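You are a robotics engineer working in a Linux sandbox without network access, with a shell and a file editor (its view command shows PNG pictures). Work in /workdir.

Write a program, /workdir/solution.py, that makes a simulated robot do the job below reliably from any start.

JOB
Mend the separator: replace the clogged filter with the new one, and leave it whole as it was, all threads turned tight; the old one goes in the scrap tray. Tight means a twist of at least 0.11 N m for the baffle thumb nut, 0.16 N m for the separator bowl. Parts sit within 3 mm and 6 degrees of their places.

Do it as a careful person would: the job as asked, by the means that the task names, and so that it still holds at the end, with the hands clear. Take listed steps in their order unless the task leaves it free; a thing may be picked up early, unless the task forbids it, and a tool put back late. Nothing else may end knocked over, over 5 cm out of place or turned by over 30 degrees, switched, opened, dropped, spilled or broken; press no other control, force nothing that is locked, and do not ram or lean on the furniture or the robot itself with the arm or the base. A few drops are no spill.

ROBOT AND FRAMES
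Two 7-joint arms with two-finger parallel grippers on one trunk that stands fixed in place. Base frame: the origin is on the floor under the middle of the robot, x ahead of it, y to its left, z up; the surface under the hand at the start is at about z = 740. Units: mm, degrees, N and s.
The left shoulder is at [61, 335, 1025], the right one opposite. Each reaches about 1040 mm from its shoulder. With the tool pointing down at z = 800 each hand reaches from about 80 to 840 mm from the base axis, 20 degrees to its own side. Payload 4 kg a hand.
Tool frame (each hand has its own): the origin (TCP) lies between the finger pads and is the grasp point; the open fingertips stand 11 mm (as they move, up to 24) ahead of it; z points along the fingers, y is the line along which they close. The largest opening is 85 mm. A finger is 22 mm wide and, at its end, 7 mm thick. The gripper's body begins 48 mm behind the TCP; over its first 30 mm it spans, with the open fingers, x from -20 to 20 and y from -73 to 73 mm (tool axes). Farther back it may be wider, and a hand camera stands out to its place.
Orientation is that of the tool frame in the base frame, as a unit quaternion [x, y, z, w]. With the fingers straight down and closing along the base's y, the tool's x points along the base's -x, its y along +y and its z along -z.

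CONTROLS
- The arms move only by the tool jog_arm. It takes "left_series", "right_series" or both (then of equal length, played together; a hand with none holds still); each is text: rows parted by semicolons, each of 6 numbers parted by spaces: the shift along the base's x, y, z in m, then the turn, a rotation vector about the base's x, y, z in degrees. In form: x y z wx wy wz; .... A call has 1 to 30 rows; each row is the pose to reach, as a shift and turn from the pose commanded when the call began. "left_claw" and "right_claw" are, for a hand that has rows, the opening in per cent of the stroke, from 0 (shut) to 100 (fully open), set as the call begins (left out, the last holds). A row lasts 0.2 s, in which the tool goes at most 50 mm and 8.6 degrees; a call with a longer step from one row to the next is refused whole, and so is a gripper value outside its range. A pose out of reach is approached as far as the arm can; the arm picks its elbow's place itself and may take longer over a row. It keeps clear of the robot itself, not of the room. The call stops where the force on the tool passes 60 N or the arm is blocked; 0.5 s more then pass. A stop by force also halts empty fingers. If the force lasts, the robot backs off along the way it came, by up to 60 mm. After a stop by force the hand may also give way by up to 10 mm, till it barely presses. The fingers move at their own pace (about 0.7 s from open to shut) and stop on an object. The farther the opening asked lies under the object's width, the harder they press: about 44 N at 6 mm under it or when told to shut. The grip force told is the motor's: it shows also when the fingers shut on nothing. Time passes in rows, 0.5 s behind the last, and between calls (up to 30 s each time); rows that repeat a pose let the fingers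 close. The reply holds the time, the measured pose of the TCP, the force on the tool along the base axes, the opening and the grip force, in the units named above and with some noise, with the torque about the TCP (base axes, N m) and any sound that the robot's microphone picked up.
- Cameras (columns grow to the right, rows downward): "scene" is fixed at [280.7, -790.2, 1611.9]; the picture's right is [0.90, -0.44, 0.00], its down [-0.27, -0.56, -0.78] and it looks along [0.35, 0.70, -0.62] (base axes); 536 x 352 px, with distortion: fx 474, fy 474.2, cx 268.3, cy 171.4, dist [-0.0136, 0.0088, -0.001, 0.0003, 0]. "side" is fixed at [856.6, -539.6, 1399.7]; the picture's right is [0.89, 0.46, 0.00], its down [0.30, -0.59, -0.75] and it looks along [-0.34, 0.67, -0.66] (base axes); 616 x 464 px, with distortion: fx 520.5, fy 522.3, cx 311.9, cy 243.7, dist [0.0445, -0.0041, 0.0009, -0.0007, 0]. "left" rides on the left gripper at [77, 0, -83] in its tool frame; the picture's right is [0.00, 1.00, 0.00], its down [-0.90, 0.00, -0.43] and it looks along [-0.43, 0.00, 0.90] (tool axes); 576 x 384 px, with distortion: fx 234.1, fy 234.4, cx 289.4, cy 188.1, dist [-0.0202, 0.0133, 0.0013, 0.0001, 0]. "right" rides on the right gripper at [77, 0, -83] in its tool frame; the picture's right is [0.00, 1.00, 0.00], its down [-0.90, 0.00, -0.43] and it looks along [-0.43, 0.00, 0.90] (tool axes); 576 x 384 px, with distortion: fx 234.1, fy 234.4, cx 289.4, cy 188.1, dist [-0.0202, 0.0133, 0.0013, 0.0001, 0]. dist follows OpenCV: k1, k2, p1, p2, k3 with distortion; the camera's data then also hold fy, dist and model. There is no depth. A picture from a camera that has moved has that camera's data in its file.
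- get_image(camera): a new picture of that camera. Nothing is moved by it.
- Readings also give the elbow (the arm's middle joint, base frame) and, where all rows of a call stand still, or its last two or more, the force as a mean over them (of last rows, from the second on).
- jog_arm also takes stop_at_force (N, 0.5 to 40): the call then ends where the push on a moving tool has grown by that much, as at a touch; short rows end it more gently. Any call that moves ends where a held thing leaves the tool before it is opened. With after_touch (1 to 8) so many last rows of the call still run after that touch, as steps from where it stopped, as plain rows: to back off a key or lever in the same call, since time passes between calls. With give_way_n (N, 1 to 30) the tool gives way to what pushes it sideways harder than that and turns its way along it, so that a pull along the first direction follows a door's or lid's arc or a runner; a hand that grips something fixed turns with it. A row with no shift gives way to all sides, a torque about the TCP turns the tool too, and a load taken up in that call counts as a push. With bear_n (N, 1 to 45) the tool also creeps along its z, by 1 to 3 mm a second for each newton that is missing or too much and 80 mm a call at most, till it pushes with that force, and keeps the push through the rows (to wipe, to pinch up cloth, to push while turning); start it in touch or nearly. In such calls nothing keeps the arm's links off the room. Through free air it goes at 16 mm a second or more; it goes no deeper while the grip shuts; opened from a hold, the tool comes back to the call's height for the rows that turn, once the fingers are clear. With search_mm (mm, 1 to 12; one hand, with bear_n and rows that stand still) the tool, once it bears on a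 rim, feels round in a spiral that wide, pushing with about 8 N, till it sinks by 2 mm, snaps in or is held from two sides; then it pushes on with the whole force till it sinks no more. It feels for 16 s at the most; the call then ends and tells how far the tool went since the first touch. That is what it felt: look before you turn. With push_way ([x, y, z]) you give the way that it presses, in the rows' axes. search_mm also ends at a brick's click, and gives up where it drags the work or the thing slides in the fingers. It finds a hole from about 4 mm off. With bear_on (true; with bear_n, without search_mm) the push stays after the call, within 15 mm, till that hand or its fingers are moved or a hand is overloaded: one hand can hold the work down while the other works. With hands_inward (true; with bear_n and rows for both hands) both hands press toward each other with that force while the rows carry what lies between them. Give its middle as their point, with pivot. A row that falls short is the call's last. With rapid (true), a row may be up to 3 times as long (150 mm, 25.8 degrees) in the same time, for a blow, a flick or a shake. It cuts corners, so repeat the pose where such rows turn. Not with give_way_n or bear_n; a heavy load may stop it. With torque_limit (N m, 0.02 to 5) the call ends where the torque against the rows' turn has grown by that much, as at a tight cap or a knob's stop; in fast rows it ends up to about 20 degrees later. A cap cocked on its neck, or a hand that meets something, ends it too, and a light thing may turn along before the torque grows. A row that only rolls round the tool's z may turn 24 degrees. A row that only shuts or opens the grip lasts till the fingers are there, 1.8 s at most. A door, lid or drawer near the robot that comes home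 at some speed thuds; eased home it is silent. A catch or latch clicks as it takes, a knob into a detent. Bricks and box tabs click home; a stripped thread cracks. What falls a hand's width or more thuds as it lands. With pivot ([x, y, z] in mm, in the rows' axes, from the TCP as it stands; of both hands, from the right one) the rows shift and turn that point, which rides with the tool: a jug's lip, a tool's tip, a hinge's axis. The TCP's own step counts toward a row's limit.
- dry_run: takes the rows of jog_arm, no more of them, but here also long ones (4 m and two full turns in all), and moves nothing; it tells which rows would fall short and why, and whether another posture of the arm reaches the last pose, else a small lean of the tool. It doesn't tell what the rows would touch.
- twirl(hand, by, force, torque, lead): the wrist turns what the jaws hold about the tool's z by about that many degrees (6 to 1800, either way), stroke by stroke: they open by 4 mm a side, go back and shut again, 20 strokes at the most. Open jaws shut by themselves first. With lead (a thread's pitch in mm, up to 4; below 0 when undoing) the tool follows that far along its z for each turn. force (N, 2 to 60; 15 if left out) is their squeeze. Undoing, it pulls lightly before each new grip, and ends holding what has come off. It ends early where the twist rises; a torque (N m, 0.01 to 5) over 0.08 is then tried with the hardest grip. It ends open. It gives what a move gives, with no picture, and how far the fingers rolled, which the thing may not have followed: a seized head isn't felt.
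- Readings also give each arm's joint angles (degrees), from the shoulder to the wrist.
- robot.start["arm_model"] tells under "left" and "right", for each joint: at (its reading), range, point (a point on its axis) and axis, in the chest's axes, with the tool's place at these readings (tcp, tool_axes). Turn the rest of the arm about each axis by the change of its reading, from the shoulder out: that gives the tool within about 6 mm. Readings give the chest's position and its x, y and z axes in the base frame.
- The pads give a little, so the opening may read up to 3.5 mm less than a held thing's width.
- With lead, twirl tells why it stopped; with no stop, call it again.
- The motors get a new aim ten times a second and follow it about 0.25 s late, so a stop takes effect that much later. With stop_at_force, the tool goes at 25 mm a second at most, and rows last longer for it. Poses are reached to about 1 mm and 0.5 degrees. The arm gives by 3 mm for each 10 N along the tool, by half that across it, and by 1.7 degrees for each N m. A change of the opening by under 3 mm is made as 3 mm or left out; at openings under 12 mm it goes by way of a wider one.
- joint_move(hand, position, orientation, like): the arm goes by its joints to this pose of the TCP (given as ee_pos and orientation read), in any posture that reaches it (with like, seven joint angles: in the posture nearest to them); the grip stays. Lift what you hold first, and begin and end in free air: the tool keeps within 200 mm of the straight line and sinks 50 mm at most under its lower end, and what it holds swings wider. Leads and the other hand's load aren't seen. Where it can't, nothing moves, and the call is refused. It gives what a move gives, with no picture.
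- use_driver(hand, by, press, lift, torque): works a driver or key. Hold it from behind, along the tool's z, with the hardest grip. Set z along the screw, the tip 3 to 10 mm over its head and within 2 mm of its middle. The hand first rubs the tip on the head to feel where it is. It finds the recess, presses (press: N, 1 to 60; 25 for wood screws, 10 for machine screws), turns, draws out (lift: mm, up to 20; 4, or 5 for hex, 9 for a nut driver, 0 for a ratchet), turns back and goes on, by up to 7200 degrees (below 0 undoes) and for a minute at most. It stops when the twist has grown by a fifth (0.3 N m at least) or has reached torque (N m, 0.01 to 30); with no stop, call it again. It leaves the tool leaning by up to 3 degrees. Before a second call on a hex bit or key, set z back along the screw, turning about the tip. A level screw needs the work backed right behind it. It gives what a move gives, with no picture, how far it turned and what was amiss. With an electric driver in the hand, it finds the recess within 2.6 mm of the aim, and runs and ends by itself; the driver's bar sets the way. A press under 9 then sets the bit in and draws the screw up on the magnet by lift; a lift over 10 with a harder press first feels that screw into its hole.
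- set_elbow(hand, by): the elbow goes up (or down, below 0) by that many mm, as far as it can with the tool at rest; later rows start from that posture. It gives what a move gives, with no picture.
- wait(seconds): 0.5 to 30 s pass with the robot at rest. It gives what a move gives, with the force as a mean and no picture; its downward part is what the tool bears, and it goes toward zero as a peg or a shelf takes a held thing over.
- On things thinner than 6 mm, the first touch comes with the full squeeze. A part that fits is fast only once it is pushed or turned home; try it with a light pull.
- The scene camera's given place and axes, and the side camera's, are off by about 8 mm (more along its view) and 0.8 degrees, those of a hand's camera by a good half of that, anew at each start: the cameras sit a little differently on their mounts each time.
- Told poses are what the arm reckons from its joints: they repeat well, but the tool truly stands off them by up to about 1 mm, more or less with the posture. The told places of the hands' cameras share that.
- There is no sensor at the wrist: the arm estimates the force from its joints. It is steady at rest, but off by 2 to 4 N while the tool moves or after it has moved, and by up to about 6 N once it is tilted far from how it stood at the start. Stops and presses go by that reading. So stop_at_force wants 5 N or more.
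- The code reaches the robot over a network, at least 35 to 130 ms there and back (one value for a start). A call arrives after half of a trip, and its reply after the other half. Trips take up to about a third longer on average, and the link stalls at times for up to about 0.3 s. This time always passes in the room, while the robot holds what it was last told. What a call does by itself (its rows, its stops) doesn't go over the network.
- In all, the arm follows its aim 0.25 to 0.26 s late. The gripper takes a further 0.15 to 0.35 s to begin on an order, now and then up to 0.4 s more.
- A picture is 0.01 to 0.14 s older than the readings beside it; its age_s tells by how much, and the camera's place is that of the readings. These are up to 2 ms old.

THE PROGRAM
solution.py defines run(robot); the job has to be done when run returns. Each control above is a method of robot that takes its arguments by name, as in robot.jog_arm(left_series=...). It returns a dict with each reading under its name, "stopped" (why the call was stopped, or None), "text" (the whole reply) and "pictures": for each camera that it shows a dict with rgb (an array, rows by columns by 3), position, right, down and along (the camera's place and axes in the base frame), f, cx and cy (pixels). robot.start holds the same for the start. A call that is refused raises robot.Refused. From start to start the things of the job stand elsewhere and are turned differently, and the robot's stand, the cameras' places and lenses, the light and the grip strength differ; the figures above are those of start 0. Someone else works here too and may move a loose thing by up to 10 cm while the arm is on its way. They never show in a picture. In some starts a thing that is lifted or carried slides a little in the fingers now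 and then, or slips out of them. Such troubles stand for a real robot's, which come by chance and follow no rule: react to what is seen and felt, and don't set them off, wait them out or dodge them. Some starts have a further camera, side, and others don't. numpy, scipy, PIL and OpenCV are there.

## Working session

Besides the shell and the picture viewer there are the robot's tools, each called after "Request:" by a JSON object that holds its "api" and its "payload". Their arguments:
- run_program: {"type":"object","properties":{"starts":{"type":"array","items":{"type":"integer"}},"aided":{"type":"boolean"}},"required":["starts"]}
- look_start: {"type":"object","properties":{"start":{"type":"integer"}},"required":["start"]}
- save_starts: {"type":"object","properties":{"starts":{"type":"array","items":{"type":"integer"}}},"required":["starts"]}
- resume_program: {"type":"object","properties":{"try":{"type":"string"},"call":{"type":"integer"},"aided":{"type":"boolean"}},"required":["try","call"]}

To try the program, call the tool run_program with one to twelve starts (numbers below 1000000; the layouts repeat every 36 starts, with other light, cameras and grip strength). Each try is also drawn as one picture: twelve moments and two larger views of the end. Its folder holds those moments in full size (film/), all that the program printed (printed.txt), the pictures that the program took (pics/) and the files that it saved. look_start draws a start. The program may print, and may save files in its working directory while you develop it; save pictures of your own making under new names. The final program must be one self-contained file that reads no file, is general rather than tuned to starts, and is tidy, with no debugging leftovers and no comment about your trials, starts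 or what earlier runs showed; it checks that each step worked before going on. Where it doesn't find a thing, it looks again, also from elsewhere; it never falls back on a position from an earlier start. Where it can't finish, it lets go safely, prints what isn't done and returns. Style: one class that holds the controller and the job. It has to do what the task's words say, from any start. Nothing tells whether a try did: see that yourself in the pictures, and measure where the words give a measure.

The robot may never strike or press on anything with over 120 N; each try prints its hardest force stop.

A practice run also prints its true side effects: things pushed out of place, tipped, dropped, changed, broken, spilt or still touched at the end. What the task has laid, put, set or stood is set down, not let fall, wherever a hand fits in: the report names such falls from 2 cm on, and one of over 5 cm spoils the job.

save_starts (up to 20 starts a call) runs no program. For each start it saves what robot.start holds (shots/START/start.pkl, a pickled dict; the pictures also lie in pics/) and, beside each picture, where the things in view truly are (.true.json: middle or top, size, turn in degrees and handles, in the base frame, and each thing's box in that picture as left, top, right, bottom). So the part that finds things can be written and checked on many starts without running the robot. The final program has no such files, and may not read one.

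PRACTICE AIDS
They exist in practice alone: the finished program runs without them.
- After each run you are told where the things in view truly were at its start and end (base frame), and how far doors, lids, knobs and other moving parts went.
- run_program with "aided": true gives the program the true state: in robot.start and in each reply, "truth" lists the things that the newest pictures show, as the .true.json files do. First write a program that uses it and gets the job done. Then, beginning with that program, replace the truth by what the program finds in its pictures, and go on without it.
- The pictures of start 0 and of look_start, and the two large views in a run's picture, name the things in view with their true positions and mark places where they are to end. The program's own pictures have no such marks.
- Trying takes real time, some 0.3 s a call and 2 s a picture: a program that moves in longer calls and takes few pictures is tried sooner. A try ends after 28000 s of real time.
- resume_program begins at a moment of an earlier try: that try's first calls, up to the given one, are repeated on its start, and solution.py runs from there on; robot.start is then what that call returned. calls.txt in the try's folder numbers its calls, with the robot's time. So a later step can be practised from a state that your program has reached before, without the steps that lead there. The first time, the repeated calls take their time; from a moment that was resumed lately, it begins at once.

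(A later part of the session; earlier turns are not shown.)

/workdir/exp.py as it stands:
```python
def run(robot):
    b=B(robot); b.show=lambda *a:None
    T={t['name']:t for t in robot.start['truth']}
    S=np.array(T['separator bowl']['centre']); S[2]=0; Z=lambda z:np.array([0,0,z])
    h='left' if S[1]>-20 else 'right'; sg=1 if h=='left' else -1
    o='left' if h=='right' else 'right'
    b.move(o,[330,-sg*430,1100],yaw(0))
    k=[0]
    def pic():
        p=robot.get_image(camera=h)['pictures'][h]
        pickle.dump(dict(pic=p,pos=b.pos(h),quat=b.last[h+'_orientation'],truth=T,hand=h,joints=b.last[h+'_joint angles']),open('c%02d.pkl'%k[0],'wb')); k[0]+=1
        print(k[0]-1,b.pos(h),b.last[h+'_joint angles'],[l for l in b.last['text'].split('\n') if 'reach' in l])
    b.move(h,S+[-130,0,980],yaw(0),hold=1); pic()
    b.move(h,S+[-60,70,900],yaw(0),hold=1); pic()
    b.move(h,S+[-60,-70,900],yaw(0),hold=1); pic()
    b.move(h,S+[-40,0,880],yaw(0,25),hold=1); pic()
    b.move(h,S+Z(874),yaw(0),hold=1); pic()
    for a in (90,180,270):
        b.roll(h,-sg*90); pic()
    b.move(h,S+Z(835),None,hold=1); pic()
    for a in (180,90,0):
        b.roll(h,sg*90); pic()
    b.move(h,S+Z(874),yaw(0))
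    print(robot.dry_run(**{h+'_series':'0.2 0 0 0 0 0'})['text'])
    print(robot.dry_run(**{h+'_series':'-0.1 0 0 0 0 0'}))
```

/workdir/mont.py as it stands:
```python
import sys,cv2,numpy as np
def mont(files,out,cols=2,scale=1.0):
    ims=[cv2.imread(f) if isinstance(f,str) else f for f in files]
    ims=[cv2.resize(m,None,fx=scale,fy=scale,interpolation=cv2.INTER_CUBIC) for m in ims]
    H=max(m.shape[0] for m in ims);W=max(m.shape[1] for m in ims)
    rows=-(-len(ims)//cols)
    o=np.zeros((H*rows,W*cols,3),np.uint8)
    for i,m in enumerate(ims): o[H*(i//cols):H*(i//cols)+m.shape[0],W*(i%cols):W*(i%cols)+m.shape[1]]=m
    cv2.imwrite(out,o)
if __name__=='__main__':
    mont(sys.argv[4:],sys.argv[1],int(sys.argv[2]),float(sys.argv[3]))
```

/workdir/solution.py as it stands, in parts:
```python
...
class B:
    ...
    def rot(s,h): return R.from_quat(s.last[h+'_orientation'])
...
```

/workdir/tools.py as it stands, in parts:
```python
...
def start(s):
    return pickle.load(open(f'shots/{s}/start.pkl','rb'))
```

View /workdir/pics/m.png

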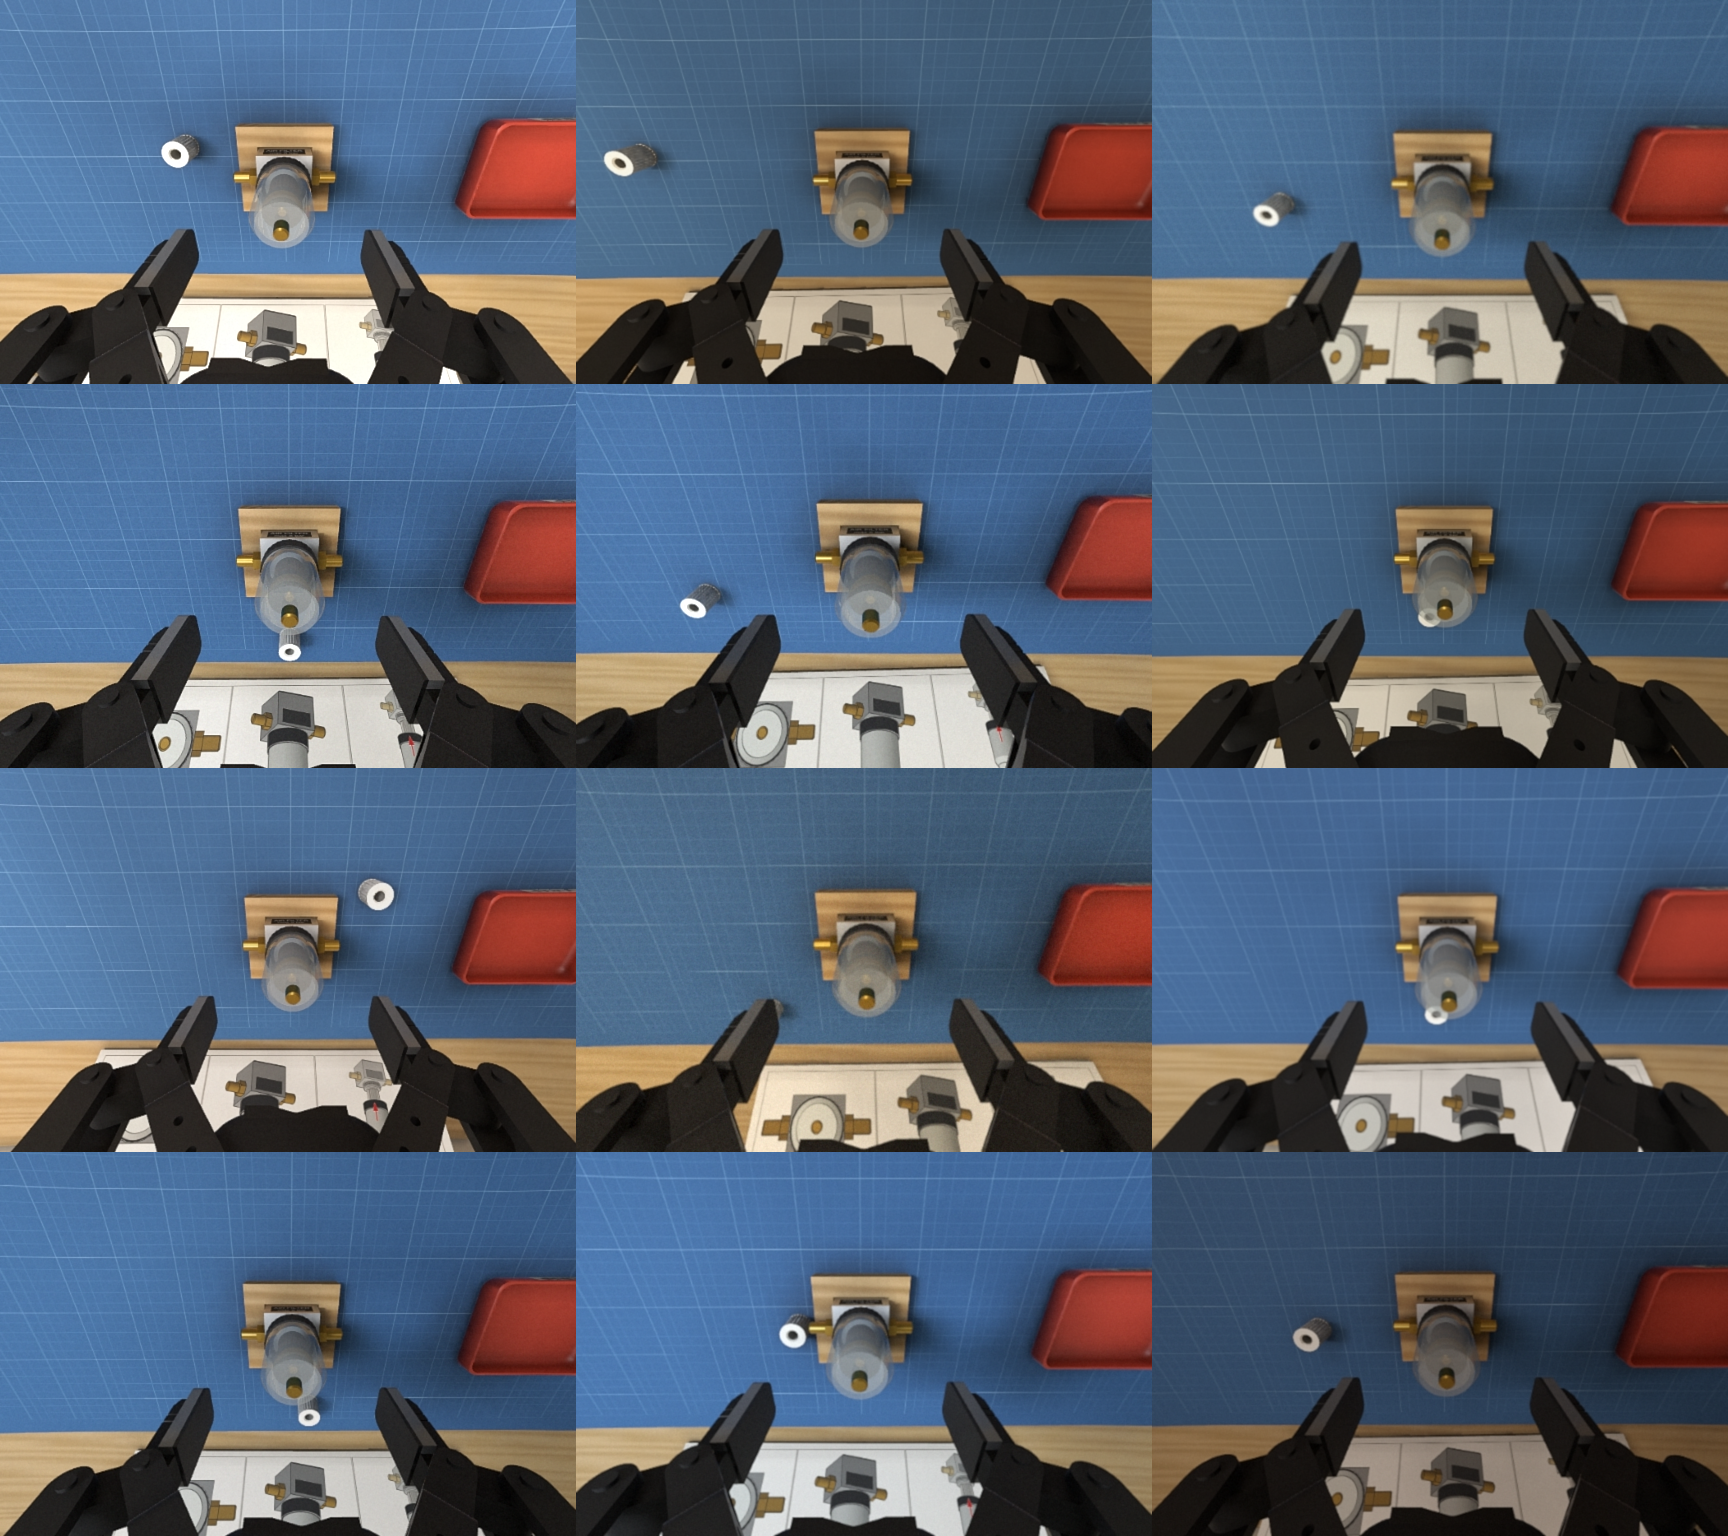

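```bash
cd /workdir && ls runs/006_start0/*.png runs/007_start0/*.png runs/009_start0/*.png runs/003_start0/*.png| tr '\n' ' ' && python3 mont.py pics/m.png 3 1.0 runs/007_start0/a{1,2,3,4,5,6,7,8,9,10,11,12}.png
```

```text
runs/003_start0/film.png runs/003_start0/v1.png runs/003_start0/v2.png runs/003_start0/v3.png runs/003_start0/v4.png runs/003_start0/v5.png runs/003_start0/v6.png runs/003_start0/v7.png runs/006_start0/a1.png runs/006_start0/a10.png runs/006_start0/a11.png runs/006_start0/a2.png runs/006_start0/a3.png runs/006_start0/a4.png runs/006_start0/a5.png runs/006_start0/a6.png runs/006_start0/a7.png runs/006_start0/a8.png runs/006_start0/a9.png runs/006_start0/film.png runs/007_start0/a1.png runs/007_start0/a10.png runs/007_start0/a11.png runs/007_start0/a12.png runs/007_start0/a2.png runs/007_start0/a3.png runs/007_start0/a4.png runs/007_start0/a5.png runs/007_start0/a6.png runs/007_start0/a7.png runs/007_start0/a8.png runs/007_start0/a9.png runs/007_start0/film.png runs/009_start0/a1.png runs/009_start0/a2.png runs/009_start0/a3.png runs/009_start0/film.png 
```

View /workdir/pics/m.png

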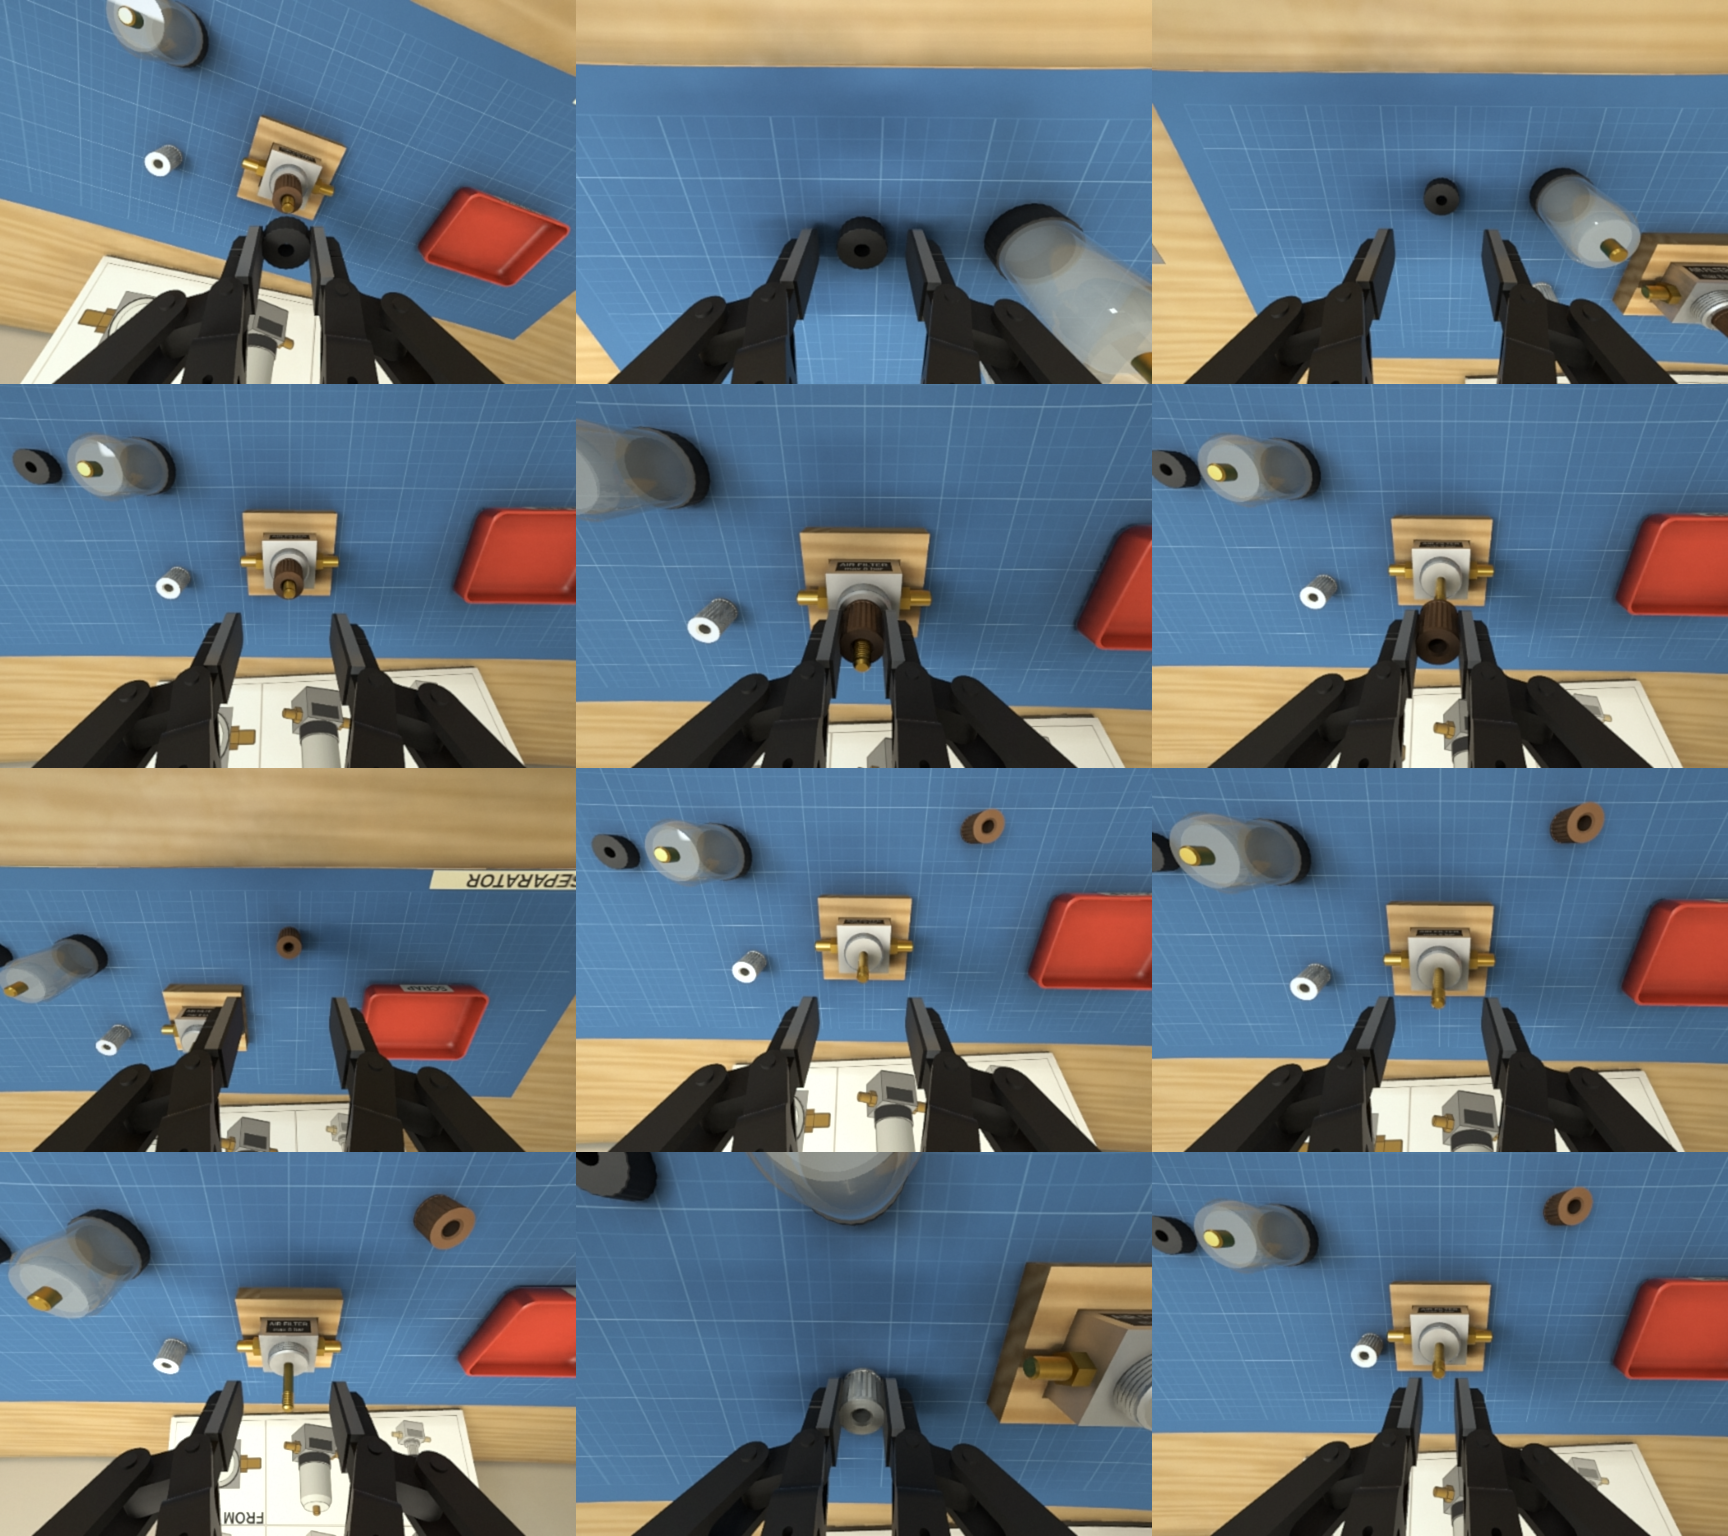

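```bash
mkdir -p /workdir/dev && cd /workdir && cat > dev/v0.py <<'EOF'
import numpy as np, cv2, pickle
from scipy.spatial.transform import Rotation as R
from scipy.optimize import least_squares
def mkview(p):
    rgb=p['rgb'].astype(np.float32)
    A=np.array([p['right'],p['down'],p['along']],float).T
    A=R.from_matrix(A).as_matrix()
    return dict(rgb=rgb,pos=np.array(p['position'],float),A=A,f=np.array([p['f'],p.get('fy',p['f'])]),c=np.array([p['cx'],p['cy']]),dist=np.array(p.get('dist',[0]*5)),warm=cv2.GaussianBlur(rgb[...,0]-rgb[...,2],(0,0),0.6))
def project(v,P,m=np.zeros(6)):
    A=v['A']@R.from_rotvec(np.radians(m[3:])).as_matrix(); pos=v['pos']+v['A']@m[:3]
    c=(P-pos)@A; xy=c[:,:2]/c[:,2:]; x,y=xy.T; r=x*x+y*y; k1,k2,p1,p2,k3=v['dist']
    g=1+r*(k1+r*(k2+r*k3))
    return np.c_[x*g+2*p1*x*y+p2*(r+2*x*x),y*g+p1*(r+2*y*y)+2*p2*x*y]*v['f']+v['c']
def sample(img,uv):
    sh=uv.shape[:-1]; u=uv.reshape(-1,sh[-1],2).astype(np.float32)
    return cv2.remap(img,u[...,0],u[...,1],cv2.INTER_LINEAR,borderMode=cv2.BORDER_REPLICATE).reshape(sh+img.shape[2:])
def box(x,y,yaw,sx,sy,z0,z1):
    c,s=np.cos(np.radians(yaw)),np.sin(np.radians(yaw))
    return np.array([[x+c*a*sx/2-s*b*sy/2,y+s*a*sx/2+c*b*sy/2,z] for a in(-1,1) for b in(-1,1) for z in(z0,z1)])
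def outline(uv,step=2):
    h=cv2.convexHull(uv.astype(np.float32),returnPoints=False)[:,0]
    j=np.roll(h,-1); L=np.linalg.norm(uv[j]-uv[h],axis=1); cum=np.r_[0,np.cumsum(L)]
    s=np.arange(step/2,cum[-1],step); k=np.searchsorted(cum,s)-1
    d=(uv[j]-uv[h])[k]/L[k,None]
    return h[k],j[k],uv[h[k]]+d*(s-cum[k])[:,None],np.c_[d[:,1],-d[:,0]]
def edges(v,uv,reach,need_blue=True,sign=1):
    i,j,p,n=outline(uv)
    t=np.arange(-reach-3,reach+3.01,0.5)
    prof=sign*sample(v['warm'],p[:,None]+t[None,:,None]*n[:,None])
    g=prof[:,:-4]-prof[:,4:]; tg=t[2:-2]
    k=np.argmax((g*np.exp(-0.5*(tg/(reach*1.0))**2))[:,4:-4],axis=1)+4
    r=np.arange(len(k))
    for _ in range(2):
        k=np.clip(k+(g[r,k+1]>g[r,k])-(g[r,k-1]>g[r,k])*1,4,g.shape[1]-5)
    w=np.maximum(g[r[:,None],k[:,None]+np.arange(-4,5)]-0.35*g[r,k][:,None],0)+1e-9
    off=tg[k]+0.5*(w@np.arange(-4,5))/w.sum(1)
    m=p+off[:,None]*n
    ok=g[r,k]>12
    H,W=v['warm'].shape
    ok&=(m[:,0]>4)&(m[:,0]<W-5)&(m[:,1]>4)&(m[:,1]<H-5)
    if need_blue:
        o=sample(v['rgb'],(m+3*n)[None])[0]; ins=sample(v['rgb'],(m-2.5*n)[None])[0]
        ok&=(o[:,2]-o[:,0])/(o[:,2]+o[:,0]+10)>0.17
        if need_blue=='wood': ok&=(ins[:,0]-ins[:,2])/(ins[:,2]+ins[:,0]+10)>0.12
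    return i[ok],j[ok],m[ok]
def resid(uv,e):
    i,j,m=e; d=uv[j]-uv[i]; q=m-uv[i]
    return (q[:,0]*d[:,1]-q[:,1]*d[:,0])/np.linalg.norm(d,axis=1)
EOF
cat > dev/t1.py <<'EOF'
from v0 import *
import sys
np.set_printoptions(precision=2,suppress=True,linewidth=200)
for s in [1,2,3,5,6,7,8,10,17,22,33,35]:
    D=[pickle.load(open(f'../runs/013_start{s}/c{k:02d}.pkl','rb')) for k in range(12)]
    V=[mkview(d['pic']) for d in D]; S=D[0]['truth']['separator bowl']['centre']
    if s==1: print(D[0]['pic']['right'],D[0]['pic']['position'],D[0]['pic']['age_s'])
    x=np.r_[np.zeros(6),S[0],S[1],0,80,80,0,0]
    mod=lambda x:box(x[6],x[7],x[8],x[9],x[10],748+x[11],764+x[11])
    for reach in(14,8,4,2,2):
        E=[edges(v,project(v,mod(x),x[:6]),reach,'wood') for v in V]
        f=lambda x:np.concatenate([resid(project(v,mod(x),x[:6]),e)-x[12] for v,e in zip(V,E)]+[x[:3]/5,x[3:6]/0.5,[x[11]*10,x[12]*5]])
        r=least_squares(f,x,loss='cauchy',f_scale=reach/4); x=r.x
    print(s,'mount',x[:6],'blk',x[6:8]-S[:2],x[8:],'rms',np.array([np.median(abs(resid(project(v,mod(x),x[:6]),e)-x[12]))*1.48 for v,e in zip(V,E)]))
EOF
cd dev && time python3 t1.py
```

```text
[-0.  1.  0.] [ 458.6 -151.  1063.2] 0.029
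1 mount [ 6.45  0.49 -0.36 -0.31 -0.46 -0.28] blk [ 0.55 -0.77] [ 0.07 80.   80.55  0.    0.1 ] rms [0.17 0.4  0.53 0.54 0.38 0.66 0.41 0.53 0.6  0.18 0.53 1.05]
2 mount [ 1.96  1.69 -5.88  0.9   0.15  0.24] blk [-1.02  0.04] [-0.06 80.72 80.7   0.01 -0.03] rms [0.36 0.33 0.19 0.22 0.31 0.32 0.34 0.14 0.14 0.24 0.26 0.22]
3 mount [-0.54 -5.34 -1.18 -0.04  0.03  0.17] blk [ 0.05 -0.88] [ 0.   80.15 80.53  0.84  0.13] rms [0.29 0.36 0.34 0.16 0.82 0.31 0.29 0.34 0.2  0.26 0.4  0.57]
5 mount [-0.26  2.27  6.49  0.3   0.37 -0.06] blk [0.34 0.46] [ 0.03 80.51 80.65  0.01  0.03] rms [0.22 0.33 0.17 0.15 0.48 0.3  0.27 0.28 0.56 0.37 0.22 0.15]
6 mount [-1.45  1.88 10.7  -0.32 -0.24  0.34] blk [-1.2   0.32] [-0.03 80.59 80.8   0.42 -0.02] rms [0.17 0.21 0.19 0.13 0.21 0.23 0.28 0.16 0.4  0.21 0.19 0.25]
7 mount [-0.75  2.24 -4.04  0.17 -0.22 -0.04] blk [-0.53 -0.17] [ 0.01 80.77 80.8  -1.33  0.05] rms [0.13 0.31 0.72 0.14 0.23 0.29 0.33 0.48 0.24 0.19 0.27 0.14]
8 mount [ -1.52   0.43 -15.75   0.15  -0.04  -0.05] blk [-0.37 -0.06] [-0.11 80.36 80.52 -0.    0.1 ] rms [0.18 0.28 0.34 0.16 0.37 0.37 0.33 0.25 0.21 0.13 0.34 0.22]
10 mount [0.37 1.57 3.57 0.17 0.28 0.03] blk [-0.    0.64] [-0.01 80.46 80.51  0.34  0.1 ] rms [0.28 0.61 0.62 0.15 0.4  0.44 0.24 0.35 0.22 0.38 0.63 0.34]
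17 mount [-3.63 -1.17 -0.01  0.22 -0.23 -0.05] blk [ 1.4  -0.56] [-0.09 80.83 80.66  0.54  0.08] rms [0.41 0.67 0.17 0.2  0.31 0.27 1.28 0.24 0.11 0.34 1.4  0.32]
22 mount [-4.16 -1.47 -2.96  0.46  0.64  0.1 ] blk [ 0.19 -0.37] [-0.06 80.96 80.93 -0.01 -0.07] rms [0.17 0.28 0.16 0.23 0.37 0.27 0.33 0.25 0.3  0.32 0.2  0.26]
33 mount [ 2.42  0.48  1.6  -0.09  0.46  0.15] blk [-0.12 -0.78] [ 0.06 80.82 81.28 -0.01 -0.04] rms [0.4  0.35 0.48 0.12 0.23 0.24 0.29 0.24 0.11 0.3  0.35 0.49]
35 mount [-2.48  1.91  1.65 -0.44  0.01  0.07] blk [-0.01 -0.26] [-0.09 80.72 80.42  0.    0.01] rms [0.35 0.23 0.22 0.18 0.32 0.22 1.12 0.21 0.35 0.23 0.15 0.35]
real	0m7.356s
user	0m13.762s
sys	0m0.204s
```

```bash
cd /workdir && cat > dev/e1.py <<'EOF'
import numpy as np, cv2, pickle
from scipy.spatial.transform import Rotation as R
def stance(h,t): return R.from_euler('ZYX',[h,-t,180],degrees=True)
def near(a,b): return b+(a-b+180)%360-180
class M:
    def __init__(s,robot,hand):
        s.robot=robot; s.hand=hand; s.now=robot.start
        m=robot.start['arm_model'][hand]
        s.shoulder=np.array(m['point'][1])+robot.start['chest position']
        s.wind=np.sign(m['axis'][6][2])
        s.heading=s.bearing(s.read('ee_pos'))+s.wind*s.read('joint angles')[6]
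        s.sync()
    def read(s,k): return np.array(s.now[s.hand+'_'+k],float)
    def bearing(s,p): return np.degrees(np.arctan2(p[1]-s.shoulder[1],p[0]-s.shoulder[0]))
    def sync(s):
        s.pos=s.read('ee_pos'); s.rot=R.from_quat(s.read('orientation'))
        x=s.rot.apply([1,0,0]); s.heading=near(np.degrees(np.arctan2(x[1],x[0])),s.heading); s.tilt=np.degrees(np.arcsin(x[2]))
    def go(s,pos=None,heading=None,tilt=None,gap=None,step=40,spin=8,hold=0,**kw):
        a=np.r_[s.pos,s.heading,s.tilt]
        b=np.r_[s.pos if pos is None else pos,s.heading if heading is None else heading,s.tilt if tilt is None else tilt]
        n=int(max(1,np.ceil(np.linalg.norm((b-a)[:3])/step),np.ceil(np.linalg.norm((b-a)[3:])/spin)))
        path=[a+(b-a)*min(k/n,1) for k in range(1,n+1+hold)]
        for i in range(0,len(path),30):
            rows=[];last=np.zeros(3)
            for p in path[i:i+30]:
                w=(stance(*p[3:])*s.rot.inv()).as_rotvec(degrees=True)
                if w@last<0 and np.linalg.norm(w)>30: w*=1-360/np.linalg.norm(w)
                last=w; rows.append(' '.join('%.5f'%v for v in np.r_[(p[:3]-s.pos)/1000,w]))
            kw[s.hand+'_series']='; '.join(rows)
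            if gap is not None: kw[s.hand+'_claw']=gap/0.85
            s.now=s.robot.jog_arm(**kw)
            s.pos,s.heading,s.tilt,s.rot=p[:3],p[3],p[4],stance(*p[3:])
            if s.now['stopped'] or 'out of reach' in s.now['text']:
                print('SHORT',s.now['stopped'],[l for l in s.now['text'].split('\n') if 'reach' in l]); s.sync(); return False
        return True
def run(robot):
    np.set_printoptions(precision=2,suppress=True,linewidth=200)
    T={t['name']:t for t in robot.start['truth']}
    S=np.array(T['separator bowl']['centre']); S[2]=0; Z=lambda z:np.array([0,0,z])
    h='left' if S[1]>-20 else 'right'; sg=1 if h=='left' else -1
    o=M(robot,'left' if h=='right' else 'right'); o.go([330,-sg*430,1100])
    b=M(robot,h); k=[0]; log=open('log.txt','w')
    def st(tag): print(tag,b.now['clock'],'err',b.read('ee_pos')-b.pos,(R.from_quat(b.read('orientation'))*b.rot.inv()).as_rotvec(degrees=True),'h',round(b.heading),'j',b.read('joint angles'),'elb',b.read('elbow'),file=log,flush=True)
    def pic():
        st('moved')
        for i in range(2):
            b.now=robot.wait(seconds=0.5); st('  wait')
        p=robot.get_image(camera=h)['pictures'][h]
        pickle.dump(dict(pic=p,pos=b.read('ee_pos'),quat=b.read('orientation'),truth=T,hand=h,joints=b.read('joint angles')),open('c%02d.pkl'%k[0],'wb')); k[0]+=1
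    st('start')
    a=b.bearing(S)
    b.go(heading=a,spin=22); st('unwound')
    b.go(S+[-90,0,960]); st('over')
    b.now=robot.set_elbow(hand=h,by=300); st('elbow'); print(b.now['text'][-300:],file=log)
    pic()
    b.go(S+[-40,60,885]); pic()
    b.go(S+[-40,-60,885]); pic()
    b.go(S+Z(880),tilt=25); pic()
    b.go(S+Z(874),tilt=0); pic()
    for d in (-135,-45,45,135):
        b.go(heading=a+d,spin=22); pic()
    b.go(S+Z(835)); pic()
    for d in (45,-45,-135):
        b.go(heading=a+d,spin=22); pic()
    b.go(S+Z(874))
    b.go(heading=a,spin=22)
    b.go([500,0,1000]); st('show')
    o.go([500-sg*0,-sg*330,950],heading=near(90*sg,o.heading),tilt=-0); 
    for c in ('scene','side'):
        if c in robot.start['pictures']: pickle.dump((robot.get_image(camera=c)['pictures'][c],b.read('ee_pos'),b.read('orientation')),open(c+'.pkl','wb'))
EOF
cp dev/e1.py solution.py
```

```text
(no output)
```

Request:
{"api": "run_program", "payload": {"starts": [1,3,8,17,35,33], "aided": true}}

```text
start 1: the program ran to its end; ended at 68 s after 61 calls; force stops 0; side effects: none; picture: runs/014_start1/film.png
truly, at the start (base frame, mm): new filter middle [645.0, -240.0, 761.0], turned -147.0 degrees; baffle thumb nut middle [665.0, -150.0, 826.0], turned -90.0 degrees; separator bowl middle [665.0, -150.0, 820.0], turned -90.0 degrees; clogged filter middle [665.0, -150.0, 807.0], turned -90.0 degrees; trap scrap top [665.0, 80.0, 752.0], turned -90.0 degrees; scrap tray middle [665.0, 80.0, 759.0], turned -90.0 degrees; separator head middle [665.0, -150.0, 790.0], turned -90.0 degrees; separator project board middle [655.0, -150.0, 752.0], turned -90.0 degrees
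truly, at the end (base frame, mm): new filter middle [645.0, -240.0, 761.0], turned -147.0 degrees; baffle thumb nut middle [665.0, -150.0, 826.0], turned -90.0 degrees; separator bowl middle [665.0, -150.0, 820.0], turned -90.0 degrees; clogged filter middle [665.0, -150.0, 807.0], turned -90.0 degrees; trap scrap top [665.0, 80.0, 752.0], turned -90.0 degrees; scrap tray middle [665.0, 80.0, 759.0], turned -90.0 degrees; separator head middle [665.0, -150.0, 790.0], turned -90.0 degrees; separator project board middle [655.0, -150.0, 752.0], turned -90.0 degrees
SHORT stopped in row 9 (left hand): the arm was blocked (upper arm on something outside); the commanded pose is now the measured one []

start 3: the program ran to its end; ended at 70 s after 61 calls; force stops 0; side effects: none; picture: runs/014_start3/film.png
truly, at the start (base frame, mm): new filter middle [748.0, -313.0, 761.0], turned 71.0 degrees; baffle thumb nut middle [715.0, -150.0, 826.0], turned -90.0 degrees; separator bowl middle [715.0, -150.0, 820.0], turned -90.0 degrees; clogged filter middle [715.0, -150.0, 807.0], turned -90.0 degrees; trap scrap top [715.0, 80.0, 752.0], turned -90.0 degrees; scrap tray middle [715.0, 80.0, 759.0], turned -90.0 degrees
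truly, at the end (base frame, mm): new filter middle [748.0, -313.0, 761.0], turned 71.0 degrees; baffle thumb nut middle [715.0, -150.0, 826.0], turned -90.0 degrees; separator bowl middle [715.0, -150.0, 820.0], turned -90.0 degrees; clogged filter middle [715.0, -150.0, 807.0], turned -90.0 degrees; trap scrap top [715.0, 80.0, 752.0], turned -90.0 degrees; scrap tray middle [715.0, 80.0, 759.0], turned -90.0 degrees; separator head middle [715.0, -150.0, 790.0], turned -90.0 degrees; separator project board middle [705.0, -150.0, 752.0], turned -90.0 degrees
SHORT stopped in row 7 (left hand): the arm was blocked (upper arm on something outside); the commanded pose is now the measured one []

start 8: the program ran to its end; ended at 71 s after 61 calls; force stops 0; side effects: none; picture: runs/014_start8/film.png
truly, at the start (base frame, mm): new filter middle [672.0, -27.0, 761.0], turned 80.0 degrees; baffle thumb nut middle [715.0, -100.0, 826.0], turned -90.0 degrees; separator bowl middle [715.0, -100.0, 820.0], turned -90.0 degrees; clogged filter middle [715.0, -100.0, 807.0], turned -90.0 degrees; trap scrap top [715.0, 130.0, 752.0], turned -90.0 degrees; separator head middle [715.0, -100.0, 790.0], turned -90.0 degrees; scrap tray middle [715.0, 130.0, 759.0], turned -90.0 degrees; separator project board middle [705.0, -100.0, 752.0], turned -90.0 degrees
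truly, at the end (base frame, mm): new filter middle [672.0, -27.0, 761.0], turned 80.0 degrees; baffle thumb nut middle [715.0, -100.0, 826.0], turned -90.0 degrees; separator bowl middle [715.0, -100.0, 820.0], turned -90.0 degrees; clogged filter middle [715.0, -100.0, 807.0], turned -90.0 degrees; trap scrap top [715.0, 130.0, 752.0], turned -90.0 degrees; separator head middle [715.0, -100.0, 790.0], turned -90.0 degrees; separator project board middle [705.0, -100.0, 752.0], turned -90.0 degrees; scrap tray middle [715.0, 130.0, 759.0], turned -90.0 degrees

start 17: the program ran to its end; ended at 71 s after 61 calls; force stops 0; side effects: none; picture: runs/014_start17/film.png
truly, at the start (base frame, mm): new filter middle [788.0, -110.0, 761.0], turned -166.0 degrees; baffle thumb nut middle [715.0, -100.0, 826.0], turned -90.0 degrees; separator bowl middle [715.0, -100.0, 820.0], turned -90.0 degrees; clogged filter middle [715.0, -100.0, 807.0], turned -90.0 degrees; trap scrap top [715.0, 130.0, 752.0], turned -90.0 degrees; scrap tray middle [715.0, 130.0, 759.0], turned -90.0 degrees; separator head middle [715.0, -100.0, 790.0], turned -90.0 degrees; separator project board middle [705.0, -100.0, 752.0], turned -90.0 degrees
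truly, at the end (base frame, mm): new filter middle [788.0, -110.0, 761.0], turned -166.0 degrees; baffle thumb nut middle [715.0, -100.0, 826.0], turned -90.0 degrees; separator bowl middle [715.0, -100.0, 820.0], turned -90.0 degrees; clogged filter middle [715.0, -100.0, 807.0], turned -90.0 degrees; trap scrap top [715.0, 130.0, 752.0], turned -90.0 degrees; separator head middle [715.0, -100.0, 790.0], turned -90.0 degrees; separator project board middle [705.0, -100.0, 752.0], turned -90.0 degrees; scrap tray middle [715.0, 130.0, 759.0], turned -90.0 degrees

start 35: the program ran to its end; ended at 75 s after 61 calls; force stops 0; side effects: none; picture: runs/014_start35/film.png
truly, at the start (base frame, mm): new filter middle [728.0, -71.0, 761.0], turned -169.0 degrees; baffle thumb nut middle [715.0, 50.0, 826.0], turned -90.0 degrees; separator bowl middle [715.0, 50.0, 820.0], turned -90.0 degrees; clogged filter middle [715.0, 50.0, 807.0], turned -90.0 degrees; trap scrap top [715.0, 280.0, 752.0], turned -90.0 degrees; scrap tray middle [715.0, 280.0, 759.0], turned -90.0 degrees; separator head middle [715.0, 50.0, 790.0], turned -90.0 degrees
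truly, at the end (base frame, mm): new filter middle [728.0, -71.0, 761.0], turned -169.0 degrees; baffle thumb nut middle [715.0, 50.0, 826.0], turned -90.0 degrees; separator bowl middle [715.0, 50.0, 820.0], turned -90.0 degrees; clogged filter middle [715.0, 50.0, 807.0], turned -90.0 degrees; trap scrap top [715.0, 280.0, 752.0], turned -90.0 degrees; separator head middle [715.0, 50.0, 790.0], turned -90.0 degrees; separator project board middle [705.0, 50.0, 752.0], turned -90.0 degrees; duster middle [581.0, -612.0, 756.0], its own corners [[523.0, -676.0, 741.0], [483.0, -604.0, 743.0], [668.0, -593.0, 741.0], [647.0, -681.0, 741.0]], 27% lying open; scrap tray middle [715.0, 280.0, 759.0], turned -90.0 degrees

start 33: the program ran to its end; ended at 72 s after 61 calls; force stops 0; side effects: none; picture: runs/014_start33/film.png
truly, at the start (base frame, mm): new filter middle [623.0, -208.0, 761.0], turned 78.0 degrees; baffle thumb nut middle [615.0, -150.0, 826.0], turned -90.0 degrees; separator bowl middle [615.0, -150.0, 820.0], turned -90.0 degrees; clogged filter middle [615.0, -150.0, 807.0], turned -90.0 degrees; trap scrap top [615.0, 80.0, 752.0], turned -90.0 degrees; separator head middle [615.0, -150.0, 790.0], turned -90.0 degrees; separator project board middle [605.0, -150.0, 752.0], turned -90.0 degrees; scrap tray middle [615.0, 80.0, 759.0], turned -90.0 degrees
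truly, at the end (base frame, mm): new filter middle [623.0, -208.0, 761.0], turned 78.0 degrees; baffle thumb nut middle [615.0, -150.0, 826.0], turned -90.0 degrees; separator bowl middle [615.0, -150.0, 820.0], turned -90.0 degrees; clogged filter middle [615.0, -150.0, 807.0], turned -90.0 degrees; trap scrap top [615.0, 80.0, 752.0], turned -90.0 degrees; scrap tray middle [615.0, 80.0, 759.0], turned -90.0 degrees; separator head middle [615.0, -150.0, 790.0], turned -90.0 degrees; separator project board middle [605.0, -150.0, 752.0], turned -90.0 degrees; separator leaflet middle [882.0, -164.0, 873.0], turned -91.0 degrees
SHORT stopped in row 7 (left hand): the arm was blocked (upper arm on something outside); the commanded pose is now the measured one []
```

```bash
cd /workdir && cut -c1-220 runs/014_start3/calls.txt | sed -n '1,4p;55,70p'; cat runs/014_start3/log.txt | cut -c1-200
```

```text
1 3.6 s jog_arm
2 6.9 s jog_arm
3 9.2 s jog_arm
4 11.0 s set_elbow
55 60.4 s get_image
56 61.3 s jog_arm
57 63.8 s jog_arm
58 66.1 s jog_arm
59 69.3 s jog_arm
60 69.4 s get_image
61 69.5 s get_image
start 0.0 err [0. 0. 0.] [0. 0. 0.] h -180 j [  38.4   25.9   70.8   81.   -24.4   89.9 -149.6] elb [ 214.2 -220.  1401. ]
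unwound 6.9 err [-0.2  0.7  0.6] [-0.31 -0.16  0.19] h 16 j [-45.   28.4 -65.7  77.9  26.   89.6  -2.1] elb [ 191. -474. 1398.]
over 9.2 err [-0.1  0.3 -0.4] [-0.33 -0.04 -0.16] h 16 j [ -2.3  51.7 -51.8  57.6  38.5  85.8 -23.8] elb [ 386.  -351.1 1289.9]
elbow 11.0 err [ 0.1  0.6 -0.2] [-0.31 -0.16 -0.16] h 16 j [  7.4  45.  -23.9  58.3  17.2  79.7 -12.2] elb [ 354.  -298.  1324.1]
 58.3, 17.2, 79.7, -12.2]
right_elbow: [354.0, -298.0, 1324.1]
right hand out of reach, approached as far as the arm can: row 1
the left upper arm leant on something, up to 12 N
chest position: [0.1, -0.5, 1024.8]
chest axes: [[1.0, 0.0, 0.0], [0.0, 1.0, 0.0004], [0.0, -0.0004, 1.0]]
stops so far: 1
moved 11.0 err [ 0.1  0.6 -0.2] [-0.31 -0.16 -0.16] h 16 j [  7.4  45.  -23.9  58.3  17.2  79.7 -12.2] elb [ 354.  -298.  1324.1]
  wait 12.1 err [ 0.2  0.6 -0.3] [-0.31 -0.16 -0.16] h 16 j [  7.4  45.1 -23.9  58.3  17.2  79.7 -12.2] elb [ 354.  -298.  1324.1]
  wait 13.1 err [ 0.2  0.6 -0.3] [-0.31 -0.16 -0.16] h 16 j [  7.4  45.1 -23.9  58.3  17.2  79.7 -12.2] elb [ 354.  -298.  1324.1]
moved 14.4 err [0.1 1.2 0. ] [-0.33 -0.04 -0.16] h 16 j [ 14.8  58.7 -21.3  43.3  18.7  80.6 -13.7] elb [ 408.1 -244.  1244.9]
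  wait 15.4 err [ 0.1  0.9 -0.1] [-0.31 -0.16 -0.16] h 16 j [ 14.7  58.6 -21.4  43.6  18.7  80.3 -13.7] elb [ 408.2 -245.1 1246. ]
  wait 16.5 err [ 0.1  0.9 -0.1] [-0.31 -0.16 -0.16] h 16 j [ 14.7  58.6 -21.3  43.6  18.7  80.3 -13.7] elb [ 408.2 -245.1 1246. ]
moved 17.7 err [-0.4  1.3  0.2] [ 0.05 -0.22  0.19] h 16 j [  2.3  52.8 -21.7  56.3  17.9  73.6  -4.9] elb [ 394.  -322.1 1280.9]
  wait 18.8 err [-0.3  0.4  0.2] [-0.07 -0.24  0.31] h 16 j [  2.3  52.8 -21.6  56.2  18.   73.7  -4.9] elb [ 394.  -322.1 1280.9]
  wait 19.8 err [-0.3  0.4  0.2] [-0.07 -0.24  0.31] h 16 j [  2.3  52.8 -21.6  56.2  18.   73.7  -4.9] elb [ 394.  -322.1 1280.9]
moved 21.4 err [0.4 0.5 0.5] [0.   0.04 0.1 ] h 16 j [  5.   44.6 -18.4  79.8  23.2  33.7 -16.3] elb [ 352.9 -310.1 1326. ]
  wait 22.4 err [0.4 0.6 0.3] [0.   0.04 0.1 ] h 16 j [  5.   44.6 -18.4  79.8  23.2  33.7 -16.3] elb [ 352.9 -310.1 1326. ]
  wait 23.5 err [0.3 0.6 0.3] [0.   0.04 0.1 ] h 16 j [  5.   44.6 -18.4  79.8  23.2  33.7 -16.3] elb [ 352.9 -310.1 1326. ]
moved 25.0 err [-0.5  1.2 -0.2] [ 0.26 -0.2   0.19] h 16 j [ 12.3  61.2 -10.5  37.8   9.1  81.3  -2.8] elb [ 420.9 -257.  1228.8]
  wait 26.1 err [-0.3  0.9 -0.2] [ 0.16 -0.32  0.19] h 16 j [ 12.4  61.2 -10.5  37.7   9.2  81.3  -2.8] elb [ 421.1 -256.8 1228.1]
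  wait 27.1 err [-0.3  0.9 -0.1] [ 0.16 -0.32  0.19] h 16 j [ 12.4  61.2 -10.5  37.7   9.2  81.3  -2.8] elb [ 421.  -256.9 1229. ]
moved 30.0 err [-0.4  0.  -0.2] [-0.   -0.   -0.12] h -119 j [  27.6   64.2   45.8   38.6  -40.3   87.  -120.4] elb [ 400.9 -159.9 1204. ]
  wait 31.0 err [0.3 0.7 0. ] [ 0.06 -0.1   0.03] h -119 j [  27.5   64.3   45.7   38.4  -40.2   87.1 -120.3] elb [ 400.9 -161.  1203. ]
  wait 32.1 err [0.3 0.7 0.2] [ 0.06 -0.1   0.03] h -119 j [  27.5   64.2   45.7   38.4  -40.2   87.1 -120.3] elb [ 400.8 -161.  1203.9]
moved 34.0 err [ 0.   0.7 -0.1] [-0.39 -0.14  0.24] h -29 j [ 10.3  62.5 -19.6  36.6  17.8  82.8 -50.9] elb [ 426.9 -268.8 1221. ]
  wait 35.0 err [-0.1  0.9 -0.1] [-0.28 -0.16 -0.12] h -29 j [ 10.3  62.4 -19.4  36.6  17.6  82.7 -51.1] elb [ 426.9 -269.  1221.9]
  wait 36.1 err [-0.1  0.9 -0.2] [-0.28 -0.16 -0.12] h -29 j [ 10.3  62.4 -19.4  36.6  17.6  82.7 -51.1] elb [ 427.2 -269.  1221. ]
moved 38.2 err [0.3 0.5 0. ] [ 0.06 -0.1   0.39] h 61 j [  5.2  65.6 -41.2  36.3  37.   85.7  33. ] elb [ 440.  -302.1 1202.9]
  wait 39.3 err [0.1 0.8 0. ] [ 0.06 -0.1   0.13] h 61 j [  5.2  65.6 -41.1  36.3  36.9  85.7  32.7] elb [ 440.  -302.1 1202.9]
  wait 40.4 err [ 0.   0.8 -0.1] [ 0.06 -0.1   0.13] h 61 j [  5.2  65.6 -41.1  36.3  36.9  85.7  32.7] elb [ 440.  -302.1 1202.9]
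moved 42.7 err [0.3 0.4 0. ] [0.06 0.22 0.24] h 151 j [  3.2  68.6 -54.4  35.2  49.   89.3 119.9] elb [ 450.  -315.9 1182.9]
  wait 43.7 err [0.3 0.6 0.3] [0.06 0.22 0.13] h 151 j [  3.2  68.6 -54.4  35.2  49.   89.3 119.8] elb [ 450.  -315.9 1182.9]
  wait 44.8 err [0.3 0.5 0.2] [0.06 0.22 0.13] h 151 j [  3.2  68.6 -54.4  35.2  49.   89.3 119.8] elb [ 450.  -315.9 1182.9]
moved 45.8 err [-0.1  0.7  0.3] [0.06 0.22 0.13] h 151 j [  2.3  70.5 -53.4  39.   49.3  84.7 118.2] elb [ 454.9 -322.  1169.9]
  wait 46.8 err [0.  0.4 0.2] [0.06 0.22 0.13] h 151 j [  2.2  70.5 -53.4  39.2  49.3  84.6 118.2] elb [ 455.1 -323.1 1170. ]
  wait 47.9 err [-0.1  0.4  0.1] [0.06 0.22 0.13] h 151 j [  2.2  70.5 -53.4  39.2  49.3  84.6 118.2] elb [ 455.1 -323.1 1170. ]
moved 49.7 err [0.1 1.1 0.6] [ 0.35  0.08 -0.02] h 61 j [18.3 62.6 10.1 41.1 -9.5 76.8 49.3] elb [ 417.2 -217.9 1218. ]
  wait 50.8 err [0.  1.  0.5] [0.35 0.08 0.29] h 61 j [18.2 62.6  9.9 41.2 -9.3 76.7 49.6] elb [ 417.2 -217.9 1218. ]
  wait 51.9 err [0.  1.  0.4] [0.35 0.08 0.29] h 61 j [18.2 62.6  9.9 41.2 -9.3 76.7 49.6] elb [ 417.2 -217.9 1218. ]
moved 53.9 err [ 0.  -0.3 -0.4] [-0.14 -0.08  0.02] h -29 j [ 28.4  66.1  44.9  42.4 -40.5  82.  -29. ] elb [ 403.  -152.  1190.9]
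  wait 55.0 err [-0.1  0.6  0.4] [-0.28 -0.16  0.24] h -29 j [ 28.5  66.   44.9  42.3 -40.4  82.1 -28.9] elb [ 402.9 -152.1 1192.1]
  wait 56.0 err [-0.2  0.5  0.4] [-0.14 -0.08  0.24] h -29 j [ 28.5  66.   44.9  42.3 -40.4  82.1 -28.9] elb [ 402.9 -152.1 1192.1]
moved 58.2 err [0.3 1.1 0.3] [0.1  0.06 0.23] h -119 j [  31.3   69.3   59.2   42.1  -53.7   86.7 -115.1] elb [ 402.1 -132.2 1168. ]
  wait 59.2 err [0.3 0.9 0.2] [0.1  0.06 0.39] h -119 j [  31.2   69.3   59.2   42.   -53.7   86.7 -114.9] elb [ 403.1 -132.1 1168. ]
  wait 60.3 err [0.3 0.9 0.2] [0.1  0.06 0.39] h -119 j [  31.2   69.3   59.2   42.   -53.7   86.7 -114.9] elb [ 403.1 -132.1 1168. ]
show 66.1 err [-0.4  0.5  0.2] [-0.1  -0.13  0.08] h 16 j [ 19.5  39.5 -35.8  65.   22.2  81.9 -36. ] elb [ 311.9 -247.9 1351.9]
```

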